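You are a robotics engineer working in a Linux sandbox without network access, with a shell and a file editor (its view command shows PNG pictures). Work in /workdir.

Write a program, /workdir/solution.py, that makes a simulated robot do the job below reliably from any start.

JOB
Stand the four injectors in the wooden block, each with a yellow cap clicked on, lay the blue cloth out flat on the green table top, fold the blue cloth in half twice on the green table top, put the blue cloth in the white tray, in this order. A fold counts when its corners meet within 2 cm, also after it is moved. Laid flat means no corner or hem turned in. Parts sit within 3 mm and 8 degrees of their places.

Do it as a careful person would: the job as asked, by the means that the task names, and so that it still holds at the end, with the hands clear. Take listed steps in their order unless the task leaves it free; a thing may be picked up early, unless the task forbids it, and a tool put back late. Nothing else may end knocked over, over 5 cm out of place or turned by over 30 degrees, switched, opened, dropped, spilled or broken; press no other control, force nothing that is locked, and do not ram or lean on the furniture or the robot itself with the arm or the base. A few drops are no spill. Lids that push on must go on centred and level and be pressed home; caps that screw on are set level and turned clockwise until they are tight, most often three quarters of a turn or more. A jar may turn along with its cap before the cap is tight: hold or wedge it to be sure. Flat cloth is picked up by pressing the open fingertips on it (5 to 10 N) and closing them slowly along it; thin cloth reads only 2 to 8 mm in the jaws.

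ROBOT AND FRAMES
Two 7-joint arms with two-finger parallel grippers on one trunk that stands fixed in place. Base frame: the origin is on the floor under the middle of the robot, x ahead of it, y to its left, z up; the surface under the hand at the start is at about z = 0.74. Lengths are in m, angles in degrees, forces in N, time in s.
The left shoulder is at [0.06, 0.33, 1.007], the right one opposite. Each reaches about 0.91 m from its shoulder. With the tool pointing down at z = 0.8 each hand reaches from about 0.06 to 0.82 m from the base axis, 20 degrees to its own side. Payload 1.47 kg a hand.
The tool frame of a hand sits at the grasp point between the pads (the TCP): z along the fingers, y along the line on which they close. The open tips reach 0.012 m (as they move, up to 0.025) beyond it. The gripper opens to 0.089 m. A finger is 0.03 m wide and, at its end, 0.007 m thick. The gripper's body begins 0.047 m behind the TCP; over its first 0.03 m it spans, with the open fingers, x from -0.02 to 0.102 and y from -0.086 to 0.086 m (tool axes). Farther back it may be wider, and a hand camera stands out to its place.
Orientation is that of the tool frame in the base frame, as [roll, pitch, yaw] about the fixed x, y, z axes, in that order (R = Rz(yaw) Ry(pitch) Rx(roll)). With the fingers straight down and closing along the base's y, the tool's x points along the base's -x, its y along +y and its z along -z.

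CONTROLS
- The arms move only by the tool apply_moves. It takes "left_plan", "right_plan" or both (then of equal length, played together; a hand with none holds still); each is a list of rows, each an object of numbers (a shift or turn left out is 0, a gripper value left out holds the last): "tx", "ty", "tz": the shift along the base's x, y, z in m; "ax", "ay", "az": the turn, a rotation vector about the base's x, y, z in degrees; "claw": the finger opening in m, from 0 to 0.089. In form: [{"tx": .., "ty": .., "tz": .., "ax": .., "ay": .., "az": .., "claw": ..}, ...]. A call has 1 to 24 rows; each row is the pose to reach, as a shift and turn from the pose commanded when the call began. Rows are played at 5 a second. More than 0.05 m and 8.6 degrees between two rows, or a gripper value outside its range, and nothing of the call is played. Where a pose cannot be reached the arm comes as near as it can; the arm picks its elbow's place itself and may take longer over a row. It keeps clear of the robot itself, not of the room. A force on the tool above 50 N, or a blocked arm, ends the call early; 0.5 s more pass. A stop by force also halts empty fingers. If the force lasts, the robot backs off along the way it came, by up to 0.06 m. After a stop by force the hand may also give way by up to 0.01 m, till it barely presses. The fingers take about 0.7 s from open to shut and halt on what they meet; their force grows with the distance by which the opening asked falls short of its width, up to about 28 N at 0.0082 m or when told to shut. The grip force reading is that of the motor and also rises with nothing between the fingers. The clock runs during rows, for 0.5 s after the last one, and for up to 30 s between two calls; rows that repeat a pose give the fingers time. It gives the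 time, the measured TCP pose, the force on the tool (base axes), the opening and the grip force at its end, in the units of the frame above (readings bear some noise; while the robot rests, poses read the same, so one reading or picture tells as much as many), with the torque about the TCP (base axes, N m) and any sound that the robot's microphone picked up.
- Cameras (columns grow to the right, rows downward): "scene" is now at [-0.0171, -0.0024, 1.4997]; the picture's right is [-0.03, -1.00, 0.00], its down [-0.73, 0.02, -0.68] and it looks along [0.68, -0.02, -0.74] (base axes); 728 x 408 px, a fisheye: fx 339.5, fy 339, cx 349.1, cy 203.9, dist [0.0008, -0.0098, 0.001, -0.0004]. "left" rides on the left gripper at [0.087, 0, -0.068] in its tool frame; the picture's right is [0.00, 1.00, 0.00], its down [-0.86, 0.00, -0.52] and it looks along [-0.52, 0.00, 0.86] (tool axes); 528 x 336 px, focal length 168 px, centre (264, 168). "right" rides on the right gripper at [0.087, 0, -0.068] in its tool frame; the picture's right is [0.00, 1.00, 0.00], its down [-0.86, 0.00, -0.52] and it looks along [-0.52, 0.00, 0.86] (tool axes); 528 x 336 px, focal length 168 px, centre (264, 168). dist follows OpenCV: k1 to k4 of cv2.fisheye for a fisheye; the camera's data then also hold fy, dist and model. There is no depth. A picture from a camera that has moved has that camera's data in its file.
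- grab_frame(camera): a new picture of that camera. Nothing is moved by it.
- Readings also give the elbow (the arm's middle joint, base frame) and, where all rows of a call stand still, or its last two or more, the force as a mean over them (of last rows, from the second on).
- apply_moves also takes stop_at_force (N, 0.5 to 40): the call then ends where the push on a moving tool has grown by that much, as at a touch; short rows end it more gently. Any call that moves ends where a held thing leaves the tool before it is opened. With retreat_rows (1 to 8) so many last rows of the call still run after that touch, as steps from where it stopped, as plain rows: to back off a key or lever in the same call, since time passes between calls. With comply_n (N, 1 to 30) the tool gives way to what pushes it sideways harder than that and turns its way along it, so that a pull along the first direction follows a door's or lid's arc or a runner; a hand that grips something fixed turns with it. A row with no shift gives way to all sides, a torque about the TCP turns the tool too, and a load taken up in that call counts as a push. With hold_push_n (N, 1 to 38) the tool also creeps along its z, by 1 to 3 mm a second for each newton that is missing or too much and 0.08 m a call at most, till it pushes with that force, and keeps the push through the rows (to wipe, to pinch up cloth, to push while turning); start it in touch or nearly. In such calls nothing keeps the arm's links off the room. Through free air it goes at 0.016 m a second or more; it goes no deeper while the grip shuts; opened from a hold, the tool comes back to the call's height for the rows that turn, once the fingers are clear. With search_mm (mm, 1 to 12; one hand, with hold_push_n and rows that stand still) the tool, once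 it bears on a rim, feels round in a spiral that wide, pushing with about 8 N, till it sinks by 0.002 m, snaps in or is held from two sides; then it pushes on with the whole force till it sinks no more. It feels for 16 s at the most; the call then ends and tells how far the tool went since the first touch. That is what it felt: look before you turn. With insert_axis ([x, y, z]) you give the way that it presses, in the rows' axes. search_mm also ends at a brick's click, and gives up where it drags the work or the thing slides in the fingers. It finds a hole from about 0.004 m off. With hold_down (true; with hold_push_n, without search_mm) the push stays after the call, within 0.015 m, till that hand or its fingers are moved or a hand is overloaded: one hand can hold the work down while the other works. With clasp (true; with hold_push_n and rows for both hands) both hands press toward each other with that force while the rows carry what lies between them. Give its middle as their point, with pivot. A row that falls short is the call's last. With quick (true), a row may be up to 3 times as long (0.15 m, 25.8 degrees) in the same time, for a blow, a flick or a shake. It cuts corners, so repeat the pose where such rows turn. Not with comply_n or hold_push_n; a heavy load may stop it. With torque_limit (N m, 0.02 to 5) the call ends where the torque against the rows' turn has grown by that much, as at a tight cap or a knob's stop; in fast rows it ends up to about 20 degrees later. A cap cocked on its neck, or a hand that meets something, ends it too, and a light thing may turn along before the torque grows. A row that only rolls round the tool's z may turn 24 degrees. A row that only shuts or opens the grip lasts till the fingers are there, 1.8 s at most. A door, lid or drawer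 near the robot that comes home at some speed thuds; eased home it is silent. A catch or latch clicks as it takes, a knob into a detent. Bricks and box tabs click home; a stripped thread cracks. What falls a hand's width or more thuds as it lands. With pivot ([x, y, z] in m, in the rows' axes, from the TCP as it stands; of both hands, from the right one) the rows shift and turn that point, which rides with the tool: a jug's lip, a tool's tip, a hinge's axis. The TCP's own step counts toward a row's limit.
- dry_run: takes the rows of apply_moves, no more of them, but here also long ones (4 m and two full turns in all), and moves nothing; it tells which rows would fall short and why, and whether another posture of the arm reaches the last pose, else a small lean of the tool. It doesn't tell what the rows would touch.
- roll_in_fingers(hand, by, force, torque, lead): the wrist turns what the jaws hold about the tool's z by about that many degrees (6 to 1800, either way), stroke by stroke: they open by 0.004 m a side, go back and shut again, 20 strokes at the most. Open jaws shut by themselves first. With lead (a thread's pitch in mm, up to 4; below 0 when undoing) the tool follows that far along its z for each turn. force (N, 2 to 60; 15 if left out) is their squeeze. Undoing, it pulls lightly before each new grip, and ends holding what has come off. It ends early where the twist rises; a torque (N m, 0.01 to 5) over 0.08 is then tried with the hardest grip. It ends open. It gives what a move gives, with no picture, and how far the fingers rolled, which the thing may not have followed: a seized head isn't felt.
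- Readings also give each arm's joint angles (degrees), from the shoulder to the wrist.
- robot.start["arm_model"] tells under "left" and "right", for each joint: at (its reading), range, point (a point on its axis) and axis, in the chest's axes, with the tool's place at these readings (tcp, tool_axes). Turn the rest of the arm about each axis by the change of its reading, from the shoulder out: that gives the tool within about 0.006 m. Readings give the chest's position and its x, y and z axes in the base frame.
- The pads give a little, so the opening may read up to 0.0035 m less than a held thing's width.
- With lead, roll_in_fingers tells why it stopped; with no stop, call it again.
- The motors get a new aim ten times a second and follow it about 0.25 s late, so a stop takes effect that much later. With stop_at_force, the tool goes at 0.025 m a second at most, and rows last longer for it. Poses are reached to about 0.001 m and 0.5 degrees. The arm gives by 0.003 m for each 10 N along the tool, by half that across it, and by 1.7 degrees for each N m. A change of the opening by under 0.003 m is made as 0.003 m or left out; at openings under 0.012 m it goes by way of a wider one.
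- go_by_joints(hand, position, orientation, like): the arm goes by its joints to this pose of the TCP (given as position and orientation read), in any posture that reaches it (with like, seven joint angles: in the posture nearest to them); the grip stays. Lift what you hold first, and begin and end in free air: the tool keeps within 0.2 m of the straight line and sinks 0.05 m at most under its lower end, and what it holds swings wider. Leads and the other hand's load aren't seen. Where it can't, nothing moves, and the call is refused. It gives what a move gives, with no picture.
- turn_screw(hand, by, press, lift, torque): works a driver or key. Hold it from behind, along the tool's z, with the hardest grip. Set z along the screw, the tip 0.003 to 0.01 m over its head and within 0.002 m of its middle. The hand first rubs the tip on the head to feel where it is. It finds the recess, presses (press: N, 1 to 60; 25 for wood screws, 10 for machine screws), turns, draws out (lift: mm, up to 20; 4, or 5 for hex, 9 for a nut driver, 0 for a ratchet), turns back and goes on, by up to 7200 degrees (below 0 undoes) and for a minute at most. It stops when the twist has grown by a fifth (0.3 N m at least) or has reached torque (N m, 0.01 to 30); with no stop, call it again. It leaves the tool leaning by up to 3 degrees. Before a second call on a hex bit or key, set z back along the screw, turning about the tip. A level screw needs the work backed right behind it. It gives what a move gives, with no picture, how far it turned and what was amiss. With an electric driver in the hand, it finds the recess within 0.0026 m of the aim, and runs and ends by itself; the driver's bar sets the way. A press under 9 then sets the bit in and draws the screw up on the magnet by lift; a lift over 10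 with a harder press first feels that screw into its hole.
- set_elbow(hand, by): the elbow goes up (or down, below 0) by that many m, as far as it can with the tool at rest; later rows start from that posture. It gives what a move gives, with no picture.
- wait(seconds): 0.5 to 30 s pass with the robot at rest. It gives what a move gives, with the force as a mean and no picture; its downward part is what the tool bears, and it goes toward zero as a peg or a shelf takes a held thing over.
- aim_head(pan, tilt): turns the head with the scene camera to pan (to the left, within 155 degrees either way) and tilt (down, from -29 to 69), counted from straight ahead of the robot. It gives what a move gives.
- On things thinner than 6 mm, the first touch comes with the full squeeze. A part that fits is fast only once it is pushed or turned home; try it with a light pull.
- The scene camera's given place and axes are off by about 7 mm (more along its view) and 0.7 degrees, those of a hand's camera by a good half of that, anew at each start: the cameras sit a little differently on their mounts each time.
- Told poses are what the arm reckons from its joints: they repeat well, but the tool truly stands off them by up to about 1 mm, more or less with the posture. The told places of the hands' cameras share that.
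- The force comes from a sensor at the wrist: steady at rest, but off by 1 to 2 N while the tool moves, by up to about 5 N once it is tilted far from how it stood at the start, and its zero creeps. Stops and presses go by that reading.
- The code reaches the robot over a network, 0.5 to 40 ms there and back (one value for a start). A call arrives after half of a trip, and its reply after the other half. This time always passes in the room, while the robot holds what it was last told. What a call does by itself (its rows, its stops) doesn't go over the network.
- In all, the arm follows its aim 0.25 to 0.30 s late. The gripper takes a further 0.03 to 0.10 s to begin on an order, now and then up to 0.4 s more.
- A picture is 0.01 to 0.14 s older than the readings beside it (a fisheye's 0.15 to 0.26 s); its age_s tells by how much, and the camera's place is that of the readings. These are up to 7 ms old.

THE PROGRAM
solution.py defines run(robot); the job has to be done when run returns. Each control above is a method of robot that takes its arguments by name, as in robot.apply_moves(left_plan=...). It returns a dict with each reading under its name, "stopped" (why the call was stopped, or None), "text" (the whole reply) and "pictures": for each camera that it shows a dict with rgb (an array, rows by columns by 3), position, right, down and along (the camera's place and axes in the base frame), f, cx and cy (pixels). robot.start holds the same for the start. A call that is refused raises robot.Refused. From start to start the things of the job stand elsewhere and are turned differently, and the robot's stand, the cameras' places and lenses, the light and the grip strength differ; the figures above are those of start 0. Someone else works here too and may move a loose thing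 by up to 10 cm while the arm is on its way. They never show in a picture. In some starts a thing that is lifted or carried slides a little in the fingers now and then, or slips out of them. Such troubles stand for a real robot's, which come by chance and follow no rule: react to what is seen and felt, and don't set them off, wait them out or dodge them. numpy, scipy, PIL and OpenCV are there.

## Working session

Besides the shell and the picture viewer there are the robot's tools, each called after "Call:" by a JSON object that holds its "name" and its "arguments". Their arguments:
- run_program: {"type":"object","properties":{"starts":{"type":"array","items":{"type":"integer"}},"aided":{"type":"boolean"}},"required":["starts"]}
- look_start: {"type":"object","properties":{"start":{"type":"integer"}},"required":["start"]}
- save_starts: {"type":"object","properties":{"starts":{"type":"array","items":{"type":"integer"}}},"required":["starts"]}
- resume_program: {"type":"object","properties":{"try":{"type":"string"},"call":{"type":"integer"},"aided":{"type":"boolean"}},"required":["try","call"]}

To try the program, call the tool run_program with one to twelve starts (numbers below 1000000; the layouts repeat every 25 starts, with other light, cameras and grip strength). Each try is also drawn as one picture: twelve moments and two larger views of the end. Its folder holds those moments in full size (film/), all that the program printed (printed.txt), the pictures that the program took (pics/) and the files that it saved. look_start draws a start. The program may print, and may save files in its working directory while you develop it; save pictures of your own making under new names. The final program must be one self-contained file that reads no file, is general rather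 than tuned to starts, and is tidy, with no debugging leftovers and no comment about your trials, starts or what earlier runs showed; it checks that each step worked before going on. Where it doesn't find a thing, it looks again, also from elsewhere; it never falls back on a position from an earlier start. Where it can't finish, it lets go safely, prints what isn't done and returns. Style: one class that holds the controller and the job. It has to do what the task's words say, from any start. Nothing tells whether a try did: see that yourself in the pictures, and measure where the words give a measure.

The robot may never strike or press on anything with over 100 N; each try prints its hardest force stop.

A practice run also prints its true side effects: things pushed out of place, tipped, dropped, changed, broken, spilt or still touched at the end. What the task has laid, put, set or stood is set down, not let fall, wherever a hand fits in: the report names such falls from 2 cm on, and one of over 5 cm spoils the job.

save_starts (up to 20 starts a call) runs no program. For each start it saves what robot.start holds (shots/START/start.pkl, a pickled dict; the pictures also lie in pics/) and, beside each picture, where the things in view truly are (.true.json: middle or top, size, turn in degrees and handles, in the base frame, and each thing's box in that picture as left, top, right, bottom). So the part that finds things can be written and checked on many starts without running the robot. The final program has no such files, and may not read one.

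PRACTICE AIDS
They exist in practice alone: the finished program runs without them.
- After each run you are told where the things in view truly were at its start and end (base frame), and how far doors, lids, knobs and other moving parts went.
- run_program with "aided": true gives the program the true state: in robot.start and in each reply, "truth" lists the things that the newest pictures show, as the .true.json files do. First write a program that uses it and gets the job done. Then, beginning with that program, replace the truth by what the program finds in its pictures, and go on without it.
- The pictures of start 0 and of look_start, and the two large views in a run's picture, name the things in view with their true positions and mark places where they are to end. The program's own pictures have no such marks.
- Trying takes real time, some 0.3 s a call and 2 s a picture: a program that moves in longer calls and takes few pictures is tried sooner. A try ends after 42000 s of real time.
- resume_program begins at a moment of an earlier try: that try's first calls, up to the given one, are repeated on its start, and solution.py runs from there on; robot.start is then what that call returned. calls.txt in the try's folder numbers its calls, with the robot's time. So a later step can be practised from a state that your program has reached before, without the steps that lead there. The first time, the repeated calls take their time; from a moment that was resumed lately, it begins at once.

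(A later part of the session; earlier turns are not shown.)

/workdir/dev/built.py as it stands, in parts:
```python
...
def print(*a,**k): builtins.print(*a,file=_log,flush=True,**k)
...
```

Call:
{"name": "run_program", "arguments": {"starts": [0,1,2,3,4,6,7,8,9,10,11,12], "aided": true}}

```text
start 0: the program ran to its end; ended at 72 s after 53 calls; force stops 0; side effects: none; picture: runs/021_start0/film.png
truly, at the start (base frame, m): tested injector middle [0.479, 0.44, 0.765], turned 80.0 degrees; tested injector middle [0.352, 0.429, 0.765], turned 96.0 degrees; tested injector middle [0.52, 0.402, 0.802], turned -90.0 degrees; tested injector middle [0.52, 0.356, 0.802], turned -90.0 degrees; yellow dust cap middle [0.3, 0.455, 0.759], turned 31.0 degrees; yellow dust cap middle [0.314, 0.287, 0.747], turned -14.0 degrees; yellow dust cap middle [0.359, 0.501, 0.759], turned -96.0 degrees; yellow dust cap middle [0.324, 0.373, 0.759], turned 127.0 degrees; blue cloth middle [0.406, -0.185, 0.763], its own corners [[0.502, -0.134, 0.741], [0.456, -0.232, 0.741], [0.359, -0.194, 0.801], [0.428, -0.095, 0.741]], 21% lying open; green table top top [0.62, 0.24, 0.74], turned -90.0 degrees; cloth tray top [0.719, 0.362, 0.744], turned -97.0 degrees; carrying block middle [0.422, 0.425, 0.777], turned -90.0 degrees; injector board middle [0.43, 0.425, 0.77], turned -90.0 degrees; orange t-shirt middle [0.413, 0.705, 0.783], its own corners (two of the hem, then the upper outer ends) [[0.294, 0.705, 0.749], [0.452, 0.721, 0.745], [0.314, 0.589, 0.756], [0.336, 0.786, 0.749]], the middle of its top edge [0.541, 0.634, 0.746], 14% lying open; laundry tray middle [0.42, 0.697, 0.762], turned -90.0 degrees; white tray middle [0.719, 0.362, 0.751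], turned -97.0 degrees
truly, at the end (base frame, m): tested injector middle [0.479, 0.44, 0.765], turned 80.0 degrees; tested injector middle [0.352, 0.429, 0.765], turned 96.0 degrees; tested injector middle [0.52, 0.402, 0.802], turned -90.0 degrees; tested injector middle [0.52, 0.356, 0.802], turned -90.0 degrees; yellow dust cap middle [0.3, 0.455, 0.759], turned 31.0 degrees; yellow dust cap middle [0.314, 0.287, 0.747], turned -14.0 degrees; yellow dust cap middle [0.359, 0.501, 0.759], turned -96.0 degrees; yellow dust cap middle [0.324, 0.373, 0.759], turned 127.0 degrees; blue cloth middle [0.406, -0.185, 0.763], its own corners [[0.502, -0.134, 0.741], [0.456, -0.232, 0.741], [0.359, -0.194, 0.801], [0.428, -0.095, 0.741]], 21% lying open; green table top top [0.62, 0.24, 0.74], turned -90.0 degrees; cloth tray top [0.719, 0.362, 0.744], turned -97.0 degrees; carrying block middle [0.422, 0.425, 0.777], turned -90.0 degrees; injector board middle [0.43, 0.425, 0.77], turned -90.0 degrees; orange t-shirt middle [0.413, 0.705, 0.783], its own corners (two of the hem, then the upper outer ends) [[0.294, 0.705, 0.749], [0.452, 0.721, 0.745], [0.314, 0.589, 0.756], [0.336, 0.786, 0.749]], the middle of its top edge [0.541, 0.634, 0.746], 14% lying open; laundry tray middle [0.42, 0.697, 0.762], turned -90.0 degrees; white tray middle [0.719, 0.362, 0.751], turned -97.0 degrees

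start 1: the program ran to its end; ended at 67 s after 53 calls; force stops 0; side effects: none; picture: runs/021_start1/film.png
truly, at the start (base frame, m): tested injector middle [0.57, 0.344, 0.802], turned -90.0 degrees; tested injector middle [0.57, 0.298, 0.802], turned -90.0 degrees; tested injector middle [0.57, 0.252, 0.802], turned -90.0 degrees; tested injector middle [0.57, 0.206, 0.802], turned -90.0 degrees; yellow dust cap middle [0.528, 0.278, 0.759], turned -95.0 degrees; yellow dust cap middle [0.524, 0.373, 0.759], turned 161.0 degrees; yellow dust cap middle [0.529, 0.33, 0.759], turned 143.0 degrees; yellow dust cap middle [0.407, 0.355, 0.759], turned 63.0 degrees; blue cloth middle [0.413, -0.366, 0.757], its own corners [[0.519, -0.292, 0.741], [0.479, -0.402, 0.741], [0.343, -0.378, 0.741], [0.331, -0.284, 0.741]], 29% lying open; green table top top [0.67, 0.09, 0.74], turned -90.0 degrees; cloth tray top [0.74, 0.275, 0.744], turned -90.0 degrees; carrying block middle [0.472, 0.275, 0.777], turned -90.0 degrees; injector board middle [0.48, 0.275, 0.77], turned -90.0 degrees; red peg middle [0.685, -0.255, 0.746], turned -4.0 degrees; orange t-shirt middle [0.463, 0.555, 0.783], its own corners (two of the hem, then the upper outer ends) [[0.344, 0.555, 0.749], [0.502, 0.571, 0.745], [0.364, 0.44, 0.756], [0.385, 0.636, 0.749]], the middle of its top edge [0.591, 0.484, 0.746], 14% lying open; yellow peg middle [0.685, -0.305, 0.746], turned 5.0 degrees
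truly, at the end (base frame, m): tested injector middle [0.57, 0.344, 0.802], turned -90.0 degrees; tested injector middle [0.57, 0.298, 0.802], turned -90.0 degrees; tested injector middle [0.57, 0.252, 0.802], turned -90.0 degrees; tested injector middle [0.57, 0.206, 0.802], turned -90.0 degrees; yellow dust cap middle [0.528, 0.278, 0.759], turned -95.0 degrees; yellow dust cap middle [0.524, 0.373, 0.759], turned 161.0 degrees; yellow dust cap middle [0.529, 0.33, 0.759], turned 143.0 degrees; yellow dust cap middle [0.407, 0.355, 0.759], turned 63.0 degrees; blue cloth middle [0.413, -0.366, 0.757], its own corners [[0.519, -0.292, 0.741], [0.479, -0.402, 0.741], [0.343, -0.378, 0.741], [0.331, -0.284, 0.741]], 29% lying open; green table top top [0.67, 0.09, 0.74], turned -90.0 degrees; cloth tray top [0.74, 0.275, 0.744], turned -90.0 degrees; carrying block middle [0.472, 0.275, 0.777], turned -90.0 degrees; injector board middle [0.48, 0.275, 0.77], turned -90.0 degrees; orange t-shirt middle [0.463, 0.555, 0.783], its own corners (two of the hem, then the upper outer ends) [[0.344, 0.555, 0.749], [0.502, 0.571, 0.745], [0.364, 0.44, 0.756], [0.385, 0.636, 0.749]], the middle of its top edge [0.591, 0.484, 0.746], 14% lying open; laundry tray middle [0.47, 0.547, 0.762], turned -90.0 degrees; yellow peg middle [0.685, -0.305, 0.746], turned 5.0 degrees

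start 2: the program ran to its end; ended at 66 s after 53 calls; force stops 0; side effects: none; picture: runs/021_start2/film.png
truly, at the start (base frame, m): tested injector middle [0.52, 0.394, 0.802], turned -90.0 degrees; tested injector middle [0.48, 0.324, 0.765], turned 97.0 degrees; tested injector middle [0.52, 0.302, 0.802], turned -90.0 degrees; tested injector middle [0.521, 0.179, 0.753], turned -173.0 degrees; yellow dust cap middle [0.368, 0.358, 0.759], turned 149.0 degrees; yellow dust cap middle [0.357, 0.415, 0.759], turned 63.0 degrees; yellow dust cap middle [0.311, 0.294, 0.759], turned 176.0 degrees; yellow dust cap middle [0.323, 0.23, 0.759], turned -57.0 degrees; blue cloth middle [0.406, -0.314, 0.758], its own corners [[0.52, -0.283, 0.758], [0.464, -0.36, 0.741], [0.353, -0.352, 0.741], [0.396, -0.221, 0.742]], 25% lying open; green table top top [0.62, 0.14, 0.74], turned -90.0 degrees; cloth tray top [0.728, 0.294, 0.744], turned -103.0 degrees; orange t-shirt middle [0.412, 0.605, 0.782], its own corners (two of the hem, then the upper outer ends) [[0.294, 0.605, 0.749], [0.452, 0.621, 0.745], [0.314, 0.49, 0.756], [0.336, 0.686, 0.749]], the middle of its top edge [0.541, 0.534, 0.746], 14% lying open; laundry tray middle [0.42, 0.597, 0.762], turned -90.0 degrees; carrying block middle [0.422, 0.325, 0.777], turned -90.0 degrees; injector board middle [0.43, 0.325, 0.77], turned -90.0 degrees
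truly, at the end (base frame, m): tested injector middle [0.52, 0.394, 0.802], turned -90.0 degrees; tested injector middle [0.48, 0.324, 0.765], turned 97.0 degrees; tested injector middle [0.52, 0.302, 0.802], turned -90.0 degrees; tested injector middle [0.521, 0.179, 0.753], turned -173.0 degrees; yellow dust cap middle [0.368, 0.358, 0.759], turned 149.0 degrees; yellow dust cap middle [0.357, 0.415, 0.759], turned 63.0 degrees; yellow dust cap middle [0.311, 0.294, 0.759], turned 176.0 degrees; yellow dust cap middle [0.323, 0.23, 0.759], turned -57.0 degrees; blue cloth middle [0.406, -0.314, 0.758], its own corners [[0.52, -0.283, 0.758], [0.464, -0.36, 0.741], [0.353, -0.352, 0.741], [0.396, -0.221, 0.742]], 25% lying open; green table top top [0.62, 0.14, 0.74], turned -90.0 degrees; cloth tray top [0.728, 0.294, 0.744], turned -103.0 degrees; carrying block middle [0.422, 0.325, 0.777], turned -90.0 degrees; injector board middle [0.43, 0.325, 0.77], turned -90.0 degrees; orange t-shirt middle [0.412, 0.605, 0.782], its own corners (two of the hem, then the upper outer ends) [[0.294, 0.605, 0.749], [0.452, 0.621, 0.745], [0.314, 0.49, 0.756], [0.336, 0.686, 0.749]], the middle of its top edge [0.541, 0.534, 0.746], 14% lying open; laundry tray middle [0.42, 0.597, 0.762], turned -90.0 degrees; white tray middle [0.728, 0.294, 0.751], turned -103.0 degrees

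start 3: the program ran to its end; ended at 68 s after 53 calls; force stops 0; side effects: none; picture: runs/021_start3/film.png
truly, at the start (base frame, m): tested injector middle [0.525, 0.381, 0.784], turned -92.0 degrees; tested injector middle [0.354, 0.3, 0.765], turned 85.0 degrees; tested injector middle [0.52, 0.252, 0.802], turned -90.0 degrees; tested injector middle [0.478, 0.138, 0.753], turned -114.0 degrees; yellow dust cap middle [0.311, 0.306, 0.759], turned 75.0 degrees; yellow dust cap middle [0.28, 0.247, 0.749], turned 88.0 degrees; yellow dust cap middle [0.285, 0.384, 0.748], turned 47.0 degrees; yellow dust cap middle [0.306, 0.201, 0.759], turned -95.0 degrees; blue cloth middle [0.438, -0.409, 0.759], its own corners [[0.553, -0.391, 0.76], [0.475, -0.46, 0.741], [0.374, -0.438, 0.741], [0.451, -0.324, 0.744]], 23% lying open; green table top top [0.62, 0.09, 0.74], turned -90.0 degrees; cloth tray top [0.695, 0.215, 0.744], turned -92.0 degrees; carrying block middle [0.422, 0.275, 0.777], turned -90.0 degrees; injector board middle [0.43, 0.275, 0.77], turned -90.0 degrees; red peg middle [0.635, -0.255, 0.746], turned -4.0 degrees; yellow peg middle [0.635, -0.305, 0.746], turned 5.0 degrees; orange t-shirt middle [0.413, 0.557, 0.783], its own corners (two of the hem, then the upper outer ends) [[0.294, 0.556, 0.749], [0.452, 0.573, 0.745], [0.315, 0.44, 0.756], [0.335, 0.637, 0.749]], the middle of its top edge [0.542, 0.486, 0.746], 14% lying open
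truly, at the end (base frame, m): tested injector middle [0.525, 0.381, 0.784], turned -92.0 degrees; tested injector middle [0.354, 0.3, 0.765], turned 85.0 degrees; tested injector middle [0.52, 0.252, 0.802], turned -90.0 degrees; tested injector middle [0.478, 0.138, 0.753], turned -114.0 degrees; yellow dust cap middle [0.311, 0.306, 0.759], turned 75.0 degrees; yellow dust cap middle [0.28, 0.247, 0.749], turned 88.0 degrees; yellow dust cap middle [0.285, 0.384, 0.748], turned 47.0 degrees; yellow dust cap middle [0.306, 0.201, 0.759], turned -95.0 degrees; blue cloth middle [0.438, -0.409, 0.759], its own corners [[0.553, -0.391, 0.76], [0.475, -0.46, 0.741], [0.374, -0.438, 0.741], [0.451, -0.324, 0.744]], 23% lying open; green table top top [0.62, 0.09, 0.74], turned -90.0 degrees; cloth tray top [0.695, 0.215, 0.744], turned -92.0 degrees; carrying block middle [0.422, 0.275, 0.777], turned -90.0 degrees; injector board middle [0.43, 0.275, 0.77], turned -90.0 degrees; orange t-shirt middle [0.413, 0.557, 0.783], its own corners (two of the hem, then the upper outer ends) [[0.294, 0.556, 0.749], [0.452, 0.573, 0.745], [0.315, 0.44, 0.756], [0.335, 0.637, 0.749]], the middle of its top edge [0.542, 0.486, 0.746], 14% lying open; laundry tray middle [0.42, 0.548, 0.762], turned -90.0 degrees; white tray middle [0.695, 0.215, 0.751], turned -92.0 degrees

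start 4: the program ran to its end; ended at 68 s after 53 calls; force stops 0; side effects: none; picture: runs/021_start4/film.png
truly, at the start (base frame, m): tested injector middle [0.623, 0.387, 0.764], turned 27.0 degrees; tested injector middle [0.633, 0.459, 0.764], turned -16.0 degrees; tested injector middle [0.67, 0.352, 0.802], turned -90.0 degrees; tested injector middle [0.67, 0.306, 0.802], turned -90.0 degrees; yellow dust cap middle [0.485, 0.444, 0.759], turned -90.0 degrees; yellow dust cap middle [0.459, 0.243, 0.747], turned 0.0 degrees; yellow dust cap middle [0.487, 0.239, 0.747], turned 27.0 degrees; blue cloth middle [0.543, -0.251, 0.763], its own corners [[0.652, -0.252, 0.753], [0.571, -0.303, 0.741], [0.498, -0.261, 0.741], [0.58, -0.164, 0.742]], 22% lying open; green table top top [0.77, 0.19, 0.74], turned -90.0 degrees; cloth tray top [0.84, 0.375, 0.744], turned -90.0 degrees; carrying block middle [0.572, 0.375, 0.777], turned -90.0 degrees; injector board middle [0.58, 0.375, 0.77], turned -90.0 degrees
truly, at the end (base frame, m): tested injector middle [0.623, 0.387, 0.764], turned 27.0 degrees; tested injector middle [0.633, 0.459, 0.764], turned -16.0 degrees; tested injector middle [0.67, 0.352, 0.802], turned -90.0 degrees; tested injector middle [0.67, 0.306, 0.802], turned -90.0 degrees; yellow dust cap middle [0.485, 0.444, 0.759], turned -90.0 degrees; yellow dust cap middle [0.677, 0.482, 0.749], turned 0.0 degrees; blue cloth middle [0.543, -0.251, 0.763], its own corners [[0.652, -0.252, 0.753], [0.571, -0.303, 0.741], [0.498, -0.261, 0.741], [0.58, -0.164, 0.742]], 22% lying open; green table top top [0.77, 0.19, 0.74], turned -90.0 degrees; cloth tray top [0.84, 0.375, 0.744], turned -90.0 degrees; carrying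 block middle [0.572, 0.375, 0.777], turned -90.0 degrees; injector board middle [0.58, 0.375, 0.77], turned -90.0 degrees; orange t-shirt middle [0.563, 0.658, 0.783], its own corners (two of the hem, then the upper outer ends) [[0.444, 0.657, 0.749], [0.601, 0.674, 0.745], [0.465, 0.542, 0.756], [0.485, 0.739, 0.749]], the middle of its top edge [0.692, 0.587, 0.746], 14% lying open; laundry tray middle [0.57, 0.649, 0.762], turned -90.0 degrees; white tray middle [0.84, 0.375, 0.751], turned -90.0 degrees

start 6: the program ran to its end; ended at 68 s after 53 calls; force stops 0; side effects: none; picture: runs/021_start6/film.png
truly, at the start (base frame, m): tested injector middle [0.283, 0.281, 0.765], turned 1.0 degrees; tested injector middle [0.47, 0.298, 0.802], turned -90.0 degrees; tested injector middle [0.431, 0.302, 0.765], turned -82.0 degrees; tested injector middle [0.29, 0.184, 0.764], turned 123.0 degrees; yellow dust cap middle [0.312, 0.333, 0.759], turned 59.0 degrees; yellow dust cap middle [0.48, 0.165, 0.747], turned -55.0 degrees; yellow dust cap middle [0.237, 0.203, 0.748], turned -90.0 degrees; yellow dust cap middle [0.251, 0.369, 0.759], turned -62.0 degrees; blue cloth middle [0.339, -0.38, 0.757], its own corners [[0.454, -0.371, 0.745], [0.395, -0.428, 0.741], [0.295, -0.393, 0.741], [0.236, -0.297, 0.741]], 29% lying open; green table top top [0.57, 0.09, 0.74], turned -90.0 degrees; cloth tray top [0.658, 0.263, 0.744], turned -88.0 degrees; carrying block middle [0.372, 0.275, 0.777], turned -90.0 degrees; injector board middle [0.38, 0.275, 0.77], turned -90.0 degrees; red peg middle [0.585, -0.255, 0.746], turned -4.0 degrees; yellow peg middle [0.585, -0.305, 0.746], turned 5.0 degrees
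truly, at the end (base frame, m): tested injector middle [0.283, 0.281, 0.765], turned 1.0 degrees; tested injector middle [0.47, 0.298, 0.802], turned -90.0 degrees; tested injector middle [0.431, 0.302, 0.765], turned -82.0 degrees; tested injector middle [0.29, 0.184, 0.764], turned 123.0 degrees; yellow dust cap middle [0.312, 0.333, 0.759], turned 59.0 degrees; yellow dust cap middle [0.48, 0.165, 0.747], turned -55.0 degrees; yellow dust cap middle [0.237, 0.203, 0.748], turned -90.0 degrees; yellow dust cap middle [0.251, 0.369, 0.759], turned -62.0 degrees; blue cloth middle [0.339, -0.38, 0.757], its own corners [[0.454, -0.371, 0.745], [0.395, -0.428, 0.741], [0.295, -0.393, 0.741], [0.236, -0.297, 0.741]], 29% lying open; green table top top [0.57, 0.09, 0.74], turned -90.0 degrees; cloth tray top [0.658, 0.263, 0.744], turned -88.0 degrees; carrying block middle [0.372, 0.275, 0.777], turned -90.0 degrees; injector board middle [0.38, 0.275, 0.77], turned -90.0 degrees; orange t-shirt middle [0.363, 0.555, 0.783], its own corners (two of the hem, then the upper outer ends) [[0.244, 0.555, 0.749], [0.402, 0.571, 0.745], [0.264, 0.439, 0.756], [0.286, 0.636, 0.749]], the middle of its top edge [0.491, 0.484, 0.746], 14% lying open; laundry tray middle [0.37, 0.547, 0.762], turned -90.0 degrees; yellow peg middle [0.585, -0.305, 0.746], turned 5.0 degrees

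start 7: the program ran to its end; ended at 69 s after 53 calls; force stops 0; side effects: none; picture: runs/021_start7/film.png
truly, at the start (base frame, m): tested injector middle [0.526, 0.408, 0.764], turned 25.0 degrees; tested injector middle [0.57, 0.348, 0.802], turned -90.0 degrees; tested injector middle [0.57, 0.302, 0.802], turned -90.0 degrees; tested injector middle [0.57, 0.256, 0.802], turned -90.0 degrees; yellow dust cap middle [0.361, 0.404, 0.759], turned 56.0 degrees; yellow dust cap middle [0.417, 0.417, 0.759], turned -14.0 degrees; yellow dust cap middle [0.423, 0.34, 0.759], turned 6.0 degrees; yellow dust cap middle [0.529, 0.365, 0.759], turned -113.0 degrees; blue cloth middle [0.448, -0.348, 0.76], its own corners [[0.546, -0.312, 0.741], [0.493, -0.415, 0.741], [0.369, -0.354, 0.741], [0.491, -0.298, 0.786]], 24% lying open; green table top top [0.67, 0.14, 0.74], turned -90.0 degrees; cloth tray top [0.778, 0.266, 0.744], turned -104.0 degrees; carrying block middle [0.472, 0.325, 0.777], turned -90.0 degrees; injector board middle [0.48, 0.325, 0.77], turned -90.0 degrees; orange t-shirt middle [0.463, 0.606, 0.783], its own corners (two of the hem, then the upper outer ends) [[0.344, 0.606, 0.749], [0.502, 0.622, 0.745], [0.364, 0.49, 0.756], [0.385, 0.687, 0.749]], the middle of its top edge [0.591, 0.534, 0.746], 14% lying open; laundry tray middle [0.47, 0.598, 0.762], turned -90.0 degrees
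truly, at the end (base frame, m): tested injector middle [0.526, 0.408, 0.764], turned 25.0 degrees; tested injector middle [0.57, 0.348, 0.802], turned -90.0 degrees; tested injector middle [0.57, 0.302, 0.802], turned -90.0 degrees; tested injector middle [0.57, 0.256, 0.802], turned -90.0 degrees; yellow dust cap middle [0.361, 0.404, 0.759], turned 56.0 degrees; yellow dust cap middle [0.417, 0.417, 0.759], turned -14.0 degrees; yellow dust cap middle [0.423, 0.34, 0.759], turned 6.0 degrees; yellow dust cap middle [0.529, 0.365, 0.759], turned -113.0 degrees; blue cloth middle [0.448, -0.348, 0.76], its own corners [[0.546, -0.312, 0.741], [0.493, -0.415, 0.741], [0.369, -0.354, 0.741], [0.491, -0.298, 0.786]], 24% lying open; green table top top [0.67, 0.14, 0.74], turned -90.0 degrees; cloth tray top [0.778, 0.266, 0.744], turned -104.0 degrees; carrying block middle [0.472, 0.325, 0.777], turned -90.0 degrees; injector board middle [0.48, 0.325, 0.77], turned -90.0 degrees; orange t-shirt middle [0.463, 0.606, 0.783], its own corners (two of the hem, then the upper outer ends) [[0.344, 0.606, 0.749], [0.502, 0.622, 0.745], [0.364, 0.49, 0.756], [0.385, 0.687, 0.749]], the middle of its top edge [0.591, 0.534, 0.746], 14% lying open; laundry tray middle [0.47, 0.598, 0.762], turned -90.0 degrees; white tray middle [0.778, 0.266, 0.751], turned -104.0 degrees

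start 8: the program crashed; ended at 0 s after 0 calls; force stops 0; side effects: none; picture: runs/021_start8/film.png
truly, at the start (base frame, m): tested injector middle [0.498, 0.36, 0.765], turned 11.0 degrees; tested injector middle [0.67, 0.348, 0.802], turned -90.0 degrees; tested injector middle [0.67, 0.302, 0.802], turned -90.0 degrees; tested injector middle [0.67, 0.256, 0.802], turned -90.0 degrees; yellow dust cap middle [0.45, 0.322, 0.759], turned -179.0 degrees; yellow dust cap middle [0.485, 0.238, 0.759], turned 19.0 degrees; yellow dust cap middle [0.436, 0.252, 0.747], turned -178.0 degrees; blue cloth middle [0.559, -0.36, 0.761], its own corners [[0.61, -0.28, 0.741], [0.6, -0.404, 0.741], [0.508, -0.378, 0.741], [0.596, -0.277, 0.748]], 20% lying open; green table top top [0.77, 0.14, 0.74], turned -90.0 degrees; cloth tray top [0.84, 0.325, 0.744], turned -90.0 degrees; orange t-shirt middle [0.563, 0.605, 0.783], its own corners (two of the hem, then the upper outer ends) [[0.444, 0.605, 0.749], [0.602, 0.621, 0.745], [0.464, 0.49, 0.756], [0.485, 0.686, 0.749]], the middle of its top edge [0.691, 0.534, 0.746], 14% lying open; laundry tray middle [0.57, 0.597, 0.762], turned -90.0 degrees; red peg middle [0.785, -0.205, 0.746], turned -4.0 degrees; yellow peg middle [0.785, -0.255, 0.746], turned 5.0 degrees
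truly, at the end (base frame, m): tested injector middle [0.498, 0.36, 0.765], turned 11.0 degrees; tested injector middle [0.67, 0.348, 0.802], turned -90.0 degrees; tested injector middle [0.67, 0.302, 0.802], turned -90.0 degrees; tested injector middle [0.67, 0.256, 0.802], turned -90.0 degrees; yellow dust cap middle [0.45, 0.322, 0.759], turned -179.0 degrees; yellow dust cap middle [0.485, 0.238, 0.759], turned 19.0 degrees; yellow dust cap middle [0.436, 0.252, 0.747], turned -178.0 degrees; blue cloth middle [0.559, -0.36, 0.761], its own corners [[0.61, -0.28, 0.741], [0.6, -0.404, 0.741], [0.508, -0.378, 0.741], [0.596, -0.277, 0.748]], 20% lying open; green table top top [0.77, 0.14, 0.74], turned -90.0 degrees; cloth tray top [0.84, 0.325, 0.744], turned -90.0 degrees; orange t-shirt middle [0.563, 0.605, 0.783], its own corners (two of the hem, then the upper outer ends) [[0.444, 0.605, 0.749], [0.602, 0.621, 0.745], [0.464, 0.49, 0.756], [0.485, 0.686, 0.749]], the middle of its top edge [0.691, 0.534, 0.746], 14% lying open; laundry tray middle [0.57, 0.597, 0.762], turned -90.0 degrees; red peg middle [0.785, -0.205, 0.746], turned -4.0 degrees; yellow peg middle [0.785, -0.255, 0.746], turned 5.0 degrees
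Traceback (most recent call last):
  File "solution.py", line 223, in run
    bd=np.array(j.things('injector board')[0]['centre']); bx,by=bd[:2]
                ~~~~~~~~~~~~~~~~~~~~~~~~~~^^^
IndexError: list index out of range

start 9: the program ran to its end; ended at 66 s after 53 calls; force stops 0; side effects: none; picture: runs/021_start9/film.png
truly, at the start (base frame, m): tested injector middle [0.52, 0.344, 0.802], turned -90.0 degrees; tested injector middle [0.52, 0.298, 0.802], turned -90.0 degrees; tested injector middle [0.52, 0.252, 0.802], turned -90.0 degrees; tested injector middle [0.52, 0.17, 0.785], turned -100.0 degrees; yellow dust cap middle [0.335, 0.344, 0.759], turned -90.0 degrees; yellow dust cap middle [0.477, 0.356, 0.759], turned -26.0 degrees; yellow dust cap middle [0.304, 0.135, 0.747], turned -175.0 degrees; yellow dust cap middle [0.357, 0.18, 0.759], turned 144.0 degrees; blue cloth middle [0.413, -0.423, 0.763], its own corners [[0.505, -0.391, 0.745], [0.453, -0.479, 0.741], [0.362, -0.435, 0.741], [0.448, -0.338, 0.741]], 21% lying open; green table top top [0.62, 0.09, 0.74], turned -90.0 degrees; cloth tray top [0.732, 0.18, 0.744], turned -112.0 degrees; carrying block middle [0.422, 0.275, 0.777], turned -90.0 degrees; injector board middle [0.43, 0.275, 0.77], turned -90.0 degrees; red peg middle [0.635, -0.255, 0.746], turned -4.0 degrees; yellow peg middle [0.635, -0.305, 0.746], turned 5.0 degrees; white tray middle [0.732, 0.18, 0.751], turned -112.0 degrees
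truly, at the end (base frame, m): tested injector middle [0.52, 0.344, 0.802], turned -90.0 degrees; tested injector middle [0.52, 0.298, 0.802], turned -90.0 degrees; tested injector middle [0.52, 0.252, 0.802], turned -90.0 degrees; tested injector middle [0.52, 0.17, 0.785], turned -100.0 degrees; yellow dust cap middle [0.335, 0.344, 0.759], turned -90.0 degrees; yellow dust cap middle [0.477, 0.356, 0.759], turned -26.0 degrees; yellow dust cap middle [0.304, 0.135, 0.747], turned -175.0 degrees; yellow dust cap middle [0.357, 0.18, 0.759], turned 144.0 degrees; blue cloth middle [0.413, -0.423, 0.763], its own corners [[0.505, -0.391, 0.745], [0.453, -0.479, 0.741], [0.362, -0.435, 0.741], [0.448, -0.338, 0.741]], 21% lying open; green table top top [0.62, 0.09, 0.74], turned -90.0 degrees; cloth tray top [0.732, 0.18, 0.744], turned -112.0 degrees; carrying block middle [0.422, 0.275, 0.777], turned -90.0 degrees; injector board middle [0.43, 0.275, 0.77], turned -90.0 degrees; orange t-shirt middle [0.413, 0.555, 0.783], its own corners (two of the hem, then the upper outer ends) [[0.294, 0.555, 0.749], [0.452, 0.571, 0.745], [0.314, 0.44, 0.756], [0.335, 0.636, 0.749]], the middle of its top edge [0.541, 0.484, 0.746], 14% lying open; laundry tray middle [0.42, 0.547, 0.762], turned -90.0 degrees; yellow peg middle [0.635, -0.305, 0.746], turned 5.0 degrees

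start 10: the program ran to its end; ended at 67 s after 53 calls; force stops 0; side effects: none; picture: runs/021_start10/film.png
truly, at the start (base frame, m): tested injector middle [0.34, 0.209, 0.752], turned 80.0 degrees; tested injector middle [0.479, 0.329, 0.764], turned 159.0 degrees; tested injector middle [0.52, 0.302, 0.802], turned -90.0 degrees; tested injector middle [0.52, 0.256, 0.802], turned -90.0 degrees; yellow dust cap middle [0.335, 0.394, 0.759], turned -90.0 degrees; yellow dust cap middle [0.305, 0.35, 0.759], turned 135.0 degrees; yellow dust cap middle [0.331, 0.432, 0.748], turned -1.0 degrees; blue cloth middle [0.44, -0.289, 0.761], its own corners [[0.544, -0.249, 0.759], [0.49, -0.36, 0.741], [0.381, -0.234, 0.741], [0.479, -0.219, 0.741]], 24% lying open; green table top top [0.62, 0.14, 0.74], turned -90.0 degrees; cloth tray top [0.721, 0.298, 0.744], turned -96.0 degrees; carrying block middle [0.422, 0.325, 0.777], turned -90.0 degrees; red peg middle [0.635, -0.205, 0.746], turned -4.0 degrees; injector board middle [0.43, 0.325, 0.77], turned -90.0 degrees; yellow peg middle [0.635, -0.255, 0.746], turned 5.0 degrees; peg tin middle [0.745, -0.225, 0.755], turned 0.0 degrees; orange t-shirt middle [0.413, 0.605, 0.783], its own corners (two of the hem, then the upper outer ends) [[0.294, 0.605, 0.749], [0.452, 0.621, 0.745], [0.314, 0.49, 0.756], [0.335, 0.686, 0.749]], the middle of its top edge [0.541, 0.534, 0.746], 14% lying open
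truly, at the end (base frame, m): tested injector middle [0.34, 0.209, 0.752], turned 80.0 degrees; tested injector middle [0.479, 0.329, 0.764], turned 159.0 degrees; tested injector middle [0.52, 0.302, 0.802], turned -90.0 degrees; tested injector middle [0.52, 0.256, 0.802], turned -90.0 degrees; yellow dust cap middle [0.335, 0.394, 0.759], turned -90.0 degrees; yellow dust cap middle [0.305, 0.35, 0.759], turned 135.0 degrees; yellow dust cap middle [0.461, 0.417, 0.759], turned -147.0 degrees; blue cloth middle [0.44, -0.289, 0.761], its own corners [[0.544, -0.249, 0.759], [0.49, -0.36, 0.741], [0.381, -0.234, 0.741], [0.479, -0.219, 0.741]], 24% lying open; green table top top [0.62, 0.14, 0.74], turned -90.0 degrees; cloth tray top [0.721, 0.298, 0.744], turned -96.0 degrees; carrying block middle [0.422, 0.325, 0.777], turned -90.0 degrees; injector board middle [0.43, 0.325, 0.77], turned -90.0 degrees; orange t-shirt middle [0.413, 0.605, 0.783], its own corners (two of the hem, then the upper outer ends) [[0.294, 0.605, 0.749], [0.452, 0.621, 0.745], [0.314, 0.49, 0.756], [0.335, 0.686, 0.749]], the middle of its top edge [0.541, 0.534, 0.746], 14% lying open; laundry tray middle [0.42, 0.597, 0.762], turned -90.0 degrees; white tray middle [0.721, 0.298, 0.751], turned -96.0 degrees; yellow peg middle [0.635, -0.255, 0.746], turned 5.0 degrees

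start 11: the program crashed; ended at 0 s after 0 calls; force stops 0; side effects: none; picture: runs/021_start11/film.png
truly, at the start (base frame, m): tested injector middle [0.677, 0.341, 0.752], turned 91.0 degrees; tested injector middle [0.67, 0.248, 0.802], turned -90.0 degrees; tested injector middle [0.67, 0.202, 0.802], turned -90.0 degrees; tested injector middle [0.67, 0.156, 0.802], turned -90.0 degrees; yellow dust cap middle [0.447, 0.177, 0.759], turned 176.0 degrees; yellow dust cap middle [0.49, 0.166, 0.759], turned 89.0 degrees; yellow dust cap middle [0.461, 0.332, 0.748], turned -179.0 degrees; blue cloth middle [0.591, -0.407, 0.761], its own corners [[0.66, -0.324, 0.754], [0.65, -0.444, 0.741], [0.528, -0.422, 0.741], [0.621, -0.36, 0.777]], 20% lying open; green table top top [0.77, 0.04, 0.74], turned -90.0 degrees; cloth tray top [0.87, 0.183, 0.744], turned -102.0 degrees; orange t-shirt middle [0.563, 0.509, 0.783], its own corners (two of the hem, then the upper outer ends) [[0.444, 0.508, 0.749], [0.601, 0.526, 0.745], [0.467, 0.391, 0.757], [0.484, 0.589, 0.749]], the middle of its top edge [0.692, 0.44, 0.746], 14% lying open; laundry tray middle [0.57, 0.501, 0.762], turned -89.0 degrees
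truly, at the end (base frame, m): tested injector middle [0.677, 0.341, 0.752], turned 91.0 degrees; tested injector middle [0.67, 0.248, 0.802], turned -90.0 degrees; tested injector middle [0.67, 0.202, 0.802], turned -90.0 degrees; tested injector middle [0.67, 0.156, 0.802], turned -90.0 degrees; yellow dust cap middle [0.447, 0.177, 0.759], turned 176.0 degrees; yellow dust cap middle [0.49, 0.166, 0.759], turned 89.0 degrees; yellow dust cap middle [0.461, 0.332, 0.748], turned -179.0 degrees; blue cloth middle [0.591, -0.407, 0.761], its own corners [[0.66, -0.324, 0.754], [0.65, -0.444, 0.741], [0.528, -0.422, 0.741], [0.621, -0.36, 0.777]], 20% lying open; green table top top [0.77, 0.04, 0.74], turned -90.0 degrees; cloth tray top [0.87, 0.183, 0.744], turned -102.0 degrees; orange t-shirt middle [0.563, 0.509, 0.783], its own corners (two of the hem, then the upper outer ends) [[0.444, 0.508, 0.749], [0.601, 0.526, 0.745], [0.467, 0.391, 0.757], [0.484, 0.589, 0.749]], the middle of its top edge [0.692, 0.44, 0.746], 14% lying open; laundry tray middle [0.57, 0.501, 0.762], turned -89.0 degrees
Traceback (most recent call last):
  File "solution.py", line 223, in run
    bd=np.array(j.things('injector board')[0]['centre']); bx,by=bd[:2]
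                ~~~~~~~~~~~~~~~~~~~~~~~~~~^^^
IndexError: list index out of range

start 12: the program ran to its end; ended at 63 s after 53 calls; force stops 0; side effects: none; picture: runs/021_start12/film.png
truly, at the start (base frame, m): tested injector middle [0.52, 0.394, 0.802], turned -90.0 degrees; tested injector middle [0.481, 0.395, 0.764], turned -161.0 degrees; tested injector middle [0.461, 0.345, 0.764], turned 0.0 degrees; tested injector middle [0.479, 0.264, 0.781], turned -53.0 degrees; yellow dust cap middle [0.346, 0.268, 0.759], turned -115.0 degrees; yellow dust cap middle [0.331, 0.433, 0.748], turned 0.0 degrees; yellow dust cap middle [0.31, 0.193, 0.747], turned -105.0 degrees; yellow dust cap middle [0.372, 0.409, 0.759], turned -101.0 degrees; blue cloth middle [0.447, -0.34, 0.76], its own corners [[0.555, -0.309, 0.747], [0.512, -0.403, 0.741], [0.356, -0.345, 0.741], [0.445, -0.255, 0.748]], 24% lying open; green table top top [0.62, 0.14, 0.74], turned -90.0 degrees; cloth tray top [0.723, 0.309, 0.744], turned -86.0 degrees; red peg middle [0.635, -0.205, 0.746], turned -4.0 degrees; carrying block middle [0.418, 0.325, 0.777], turned -91.0 degrees; yellow peg middle [0.635, -0.255, 0.746], turned 5.0 degrees; injector board middle [0.43, 0.325, 0.77], turned -90.0 degrees; peg tin middle [0.745, -0.225, 0.755], turned 0.0 degrees
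truly, at the end (base frame, m): tested injector middle [0.52, 0.394, 0.802], turned -90.0 degrees; tested injector middle [0.481, 0.395, 0.764], turned -161.0 degrees; tested injector middle [0.461, 0.345, 0.764], turned 0.0 degrees; tested injector middle [0.479, 0.264, 0.781], turned -53.0 degrees; yellow dust cap middle [0.346, 0.268, 0.759], turned -115.0 degrees; yellow dust cap middle [0.31, 0.193, 0.747], turned -105.0 degrees; yellow dust cap middle [0.372, 0.409, 0.759], turned -101.0 degrees; blue cloth middle [0.447, -0.34, 0.76], its own corners [[0.555, -0.309, 0.747], [0.512, -0.403, 0.741], [0.356, -0.345, 0.741], [0.445, -0.255, 0.748]], 24% lying open; green table top top [0.62, 0.14, 0.74], turned -90.0 degrees; cloth tray top [0.723, 0.309, 0.744], turned -86.0 degrees; carrying block middle [0.418, 0.325, 0.777], turned -91.0 degrees; injector board middle [0.43, 0.325, 0.77], turned -90.0 degrees; orange t-shirt middle [0.413, 0.605, 0.783], its own corners (two of the hem, then the upper outer ends) [[0.294, 0.605, 0.749], [0.452, 0.621, 0.745], [0.314, 0.489, 0.756], [0.336, 0.686, 0.749]], the middle of its top edge [0.541, 0.534, 0.746], 14% lying open; laundry tray middle [0.42, 0.597, 0.762], turned -90.0 degrees; white tray middle [0.723, 0.309, 0.751], turned -86.0 degrees; yellow peg middle [0.635, -0.255, 0.746], turned 5.0 degrees
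```

```bash
cd /workdir && mkdir -p data && for s in 0 1 2 3 4 6 7 9 10 12; do cp runs/021_start$s/data.pkl data/d$s.pkl; done; cat runs/021_start*/log.txt | cut -c1-160 | head -20; cat > dev/show.py <<'EOF'
import pickle,sys,cv2,numpy as np
# show.py cols scale crop  start:tag ...
cols,sc=int(sys.argv[1]),float(sys.argv[2]); c=list(map(int,sys.argv[3].split(',')))
ims=[]
for a in sys.argv[4:]:
    s,t=a.split(':'); im=pickle.load(open('/workdir/data/d%s.pkl'%s,'rb'))[t]['rgb'][c[1]:c[3],c[0]:c[2],::-1]
    im=cv2.resize(im,None,fx=sc,fy=sc,interpolation=cv2.INTER_CUBIC); cv2.putText(im,a,(2,12),0,0.4,(0,255,255),1); ims.append(im)
while len(ims)%cols: ims.append(ims[0]*0)
cv2.imwrite('/workdir/pics/m.png',np.vstack([np.hstack(ims[i:i+cols]) for i in range(0,len(ims),cols)]))
EOF
python3 dev/show.py 3 2.4 160,85,370,235 0:top3 2:top3 3:top3 4:top3 6:top3 7:top3 9:top3 10:top3 12:top3
```

```text
  #33 TEXT left hand out of reach, approached as far as the arm can: row 8 (row 8: the arm would meet the robot's body; short by 0.013 m and 2.0 degrees)
  #33 SHORT left (array([0.3099, 0.345 , 0.9116]), array([  0., -25.,   0.])) [0.3146 0.3327 0.9111] [  1.6 -24.9   0.2] [-16.0, -76.7, 23.9, 181.2, 31.7, 51.7,
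  #51 TEXT left hand out of reach, approached as far as the arm can: row 13 (row 13: the arm would meet the robot's body; short by 0.01 m and 5.0 degrees)
  #51 SHORT left (array([0.3566, 0.425 , 0.9004]), array([  0., -45.,   0.])) [0.3618 0.4175 0.9008] [ -4.7 -42.6   0. ] [4.3, -60.6, -63.6, 180.7, -64.6, 17.7,
59.79932188987732
  #13 TEXT right hand out of reach, approached as far as the arm can: row 1 (row 1: joint 5, 7 at its end (1 is at the shoulder); short by 0.013 m and 7.0 degre
  #13 SHORT right (array([ 0.4929, -0.089 ,  0.852 ]), array([29.1099,  0.    ,  0.    ])) [ 0.4233 -0.126   0.8516] [ 29.1099 -40.       0.    ] [28.4, -3.1, 0
  #16 TEXT right hand out of reach, approached as far as the arm can: row 11 (row 11: joint 1, 5 at its end (1 is at the shoulder); short by 0.007 m and 6.0 deg
  #16 SHORT right (array([ 0.5148, -0.1276,  0.8663]), array([109.1099, -20.    ,   0.    ])) [ 0.5075 -0.1285  0.8657] [103.6 -21.5  -0.3] [174.6, -41.4, -151.
  #19 TEXT right hand out of reach, approached as far as the arm can: row 11 (row 11: joint 3, 5 at its end (1 is at the shoulder); short by 0.016 m and 6.0 deg
  #19 SHORT right ([0.42, -0.42, 1.05], (0, 0, 0)) [ 0.4402 -0.3447  1.0019] [27.1 -6.9  1.4] [165.3, -6.5, -170.3, 102.7, -175.9, -65.8, 146.2]
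53.786354541778564
  #48 TEXT left hand out of reach, approached as far as the arm can: row 10 (row 10: joint 6, 7 at its end (1 is at the shoulder); short by 0.003 m and 4.0 degr
  #48 SHORT left (array([0.47 , 0.192, 0.912]), array([-90.,   0.,   0.])) [0.4594 0.2021 0.9115] [-71.6  -5.4   0.2] [143.7, -77.7, -74.7, 109.5, 106.3, -94.5,
  #51 TEXT left hand out of reach, approached as far as the arm can: row 11 (row 11: the arm would meet the robot's body; short by 0.014 m and 7.0 degrees)
  #51 SHORT left (array([0.3566, 0.325 , 0.9004]), array([  0., -45.,   0.])) [0.3652 0.3147 0.9015] [ -6.5091 -41.4      0.0182] [88.1, -66.7, -52.0, 174.6, 85
56.526920795440674
  #48 TEXT left hand out of reach, approached as far as the arm can: row 10 (row 10: joint 6, 7 at its end (1 is at the shoulder); short by 0.003 m and 4.0 degr
  #48 SHORT left (array([0.47 , 0.192, 0.912]), array([-90.,   0.,   0.])) [0.459  0.2023 0.9115] [-71.7  -5.3  -0.1] [143.8, -77.8, -74.7, 109.2, 106.4, -94.8,
  #51 TEXT left hand out of reach, approached as far as the arm can: row 11 (row 11: the arm would meet the robot's body; short by 0.015 m and 7.0 degrees)
```

View /workdir/pics/m.png

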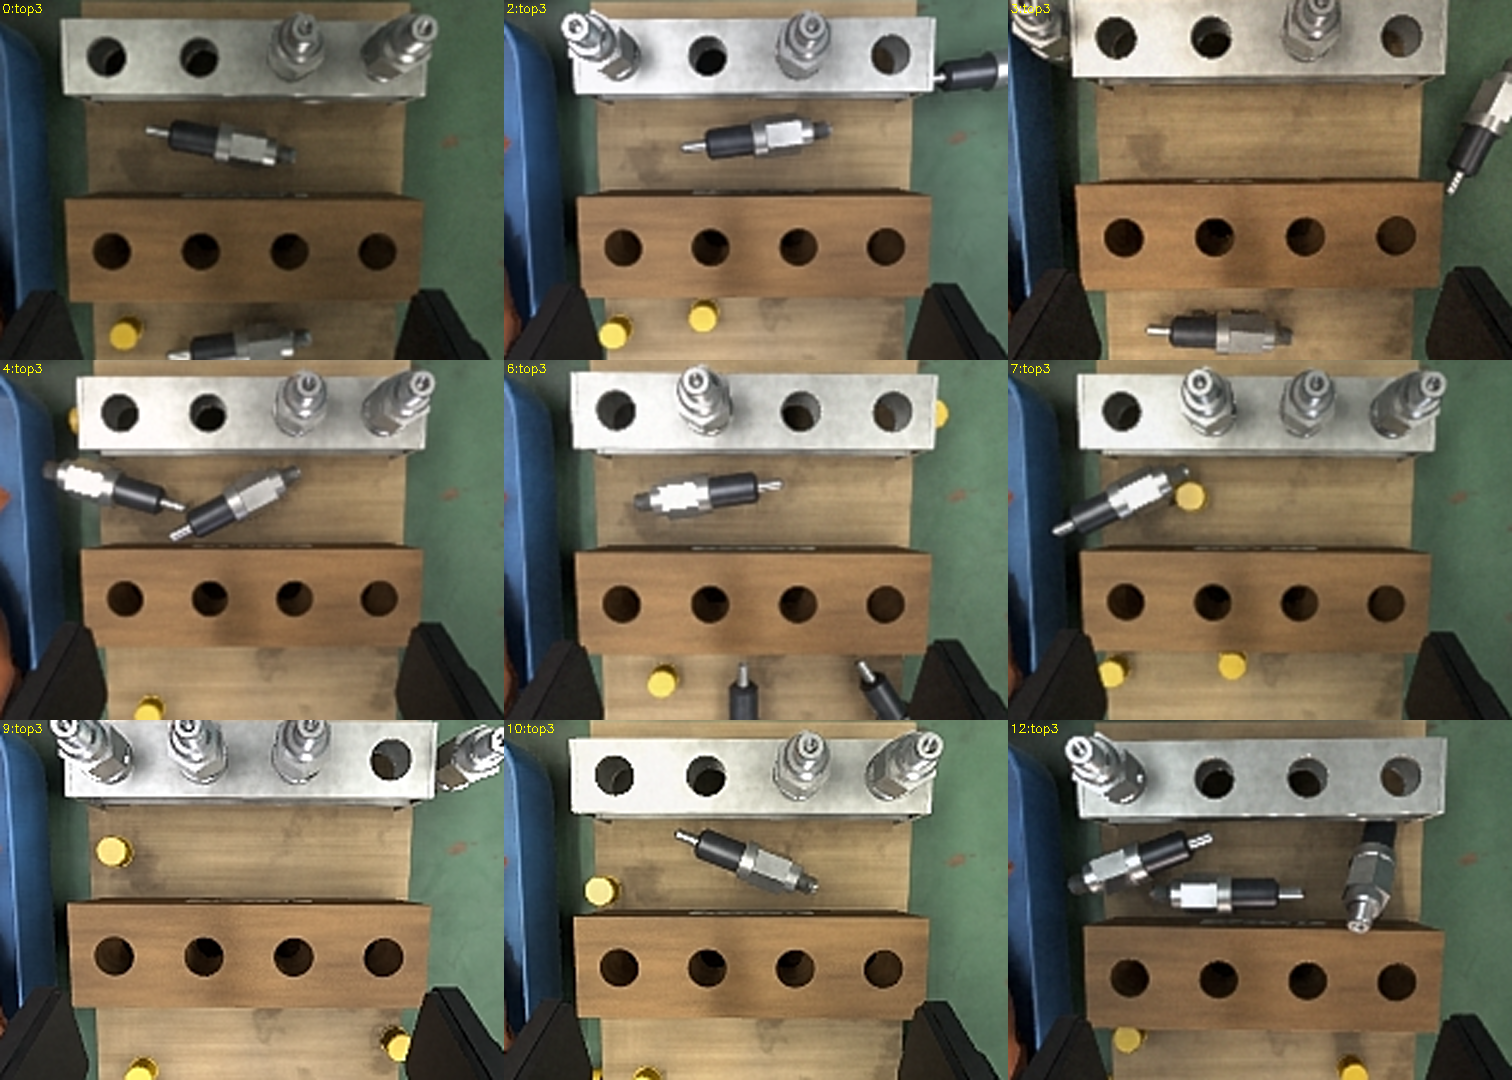

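```bash
cd /workdir && python3 -c "
import pickle,json
s=pickle.load(open('shots/1/start.pkl','rb')); m=s['arm_model']
print(m.keys())
for h in ('left','right'):
    print({k:v for k,v in m[h].items() if k!='joints'})
    for j in m[h].get('joints',[]): print(j)
print(s['left_position'],s['left_joint angles'])
"; python3 dev/show.py 3 2.4 160,65,370,215 12:side 3:side 4:side 12:front 9:front 3:top2
```

```text
dict_keys(['left', 'right'])
{'at': [84.33, -32.49, -60.44, 119.47, -28.34, 79.38, -146.09], 'range': [[-175.0, 175.0], [-116.0, 118.0], [-175.0, 175.0], [-3.0, 181.0], [-175.0, 175.0], [-95.0, 178.0], [-175.0, 175.0]], 'point': [[0.06, 0.33, 0.0], [0.06, 0.33, 0.0], [0.0445, 0.4866, 0.2471], [0.0921, 0.4694, 0.2611], [0.4023, 0.305, 0.265], [0.4023, 0.305, 0.265], [0.4654, 0.2625, 0.168]], 'axis': [[0.0, 0.0, -1.0], [0.9951, 0.0988, 0.0], [0.0531, -0.5345, -0.8435], [0.4185, 0.7788, -0.4672], [-0.8155, 0.5487, 0.1842], [0.5581, 0.8298, -0.0008], [0.0004, 0.0006, 1.0]], 'slides': [False, False, False, False, False, False, False], 'tcp': [0.4653, 0.2624, 0.0182], 'tool_axes': [[-1.0, 0.0003, 0.0004], [0.0003, 1.0, -0.0006], [-0.0004, -0.0006, -1.0]]}
{'at': [82.69, -23.57, -51.01, 123.54, -18.99, 72.75, -140.07], 'range': [[-175.0, 175.0], [-116.0, 118.0], [-175.0, 175.0], [-3.0, 181.0], [-175.0, 175.0], [-95.0, 178.0], [-175.0, 175.0]], 'point': [[0.06, -0.33, 0.0], [0.06, -0.33, 0.0], [0.0451, -0.4462, 0.2686], [0.0894, -0.4214, 0.2818], [0.3729, -0.2166, 0.2501], [0.3729, -0.2166, 0.2501], [0.4312, -0.1678, 0.1531]], 'axis': [[0.0, 0.0, 1.0], [-0.9919, 0.1273, 0.0], [-0.0509, -0.3966, 0.9166], [-0.5334, 0.7867, 0.3108], [0.7319, 0.6135, -0.2967], [-0.6424, 0.7664, 0.0], [-0.0001, -0.0001, -1.0]], 'slides': [False, False, False, False, False, False, False], 'tcp':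 [0.4312, -0.1678, 0.0033], 'tool_axes': [[-1.0, -0.0007, 0.0001], [-0.0007, 1.0, -0.0001], [-0.0001, -0.0001, -1.0]]}
[0.4653, 0.2627, 1.0252] [84.3, -32.5, -60.4, 119.5, -28.3, 79.4, -146.1]
```

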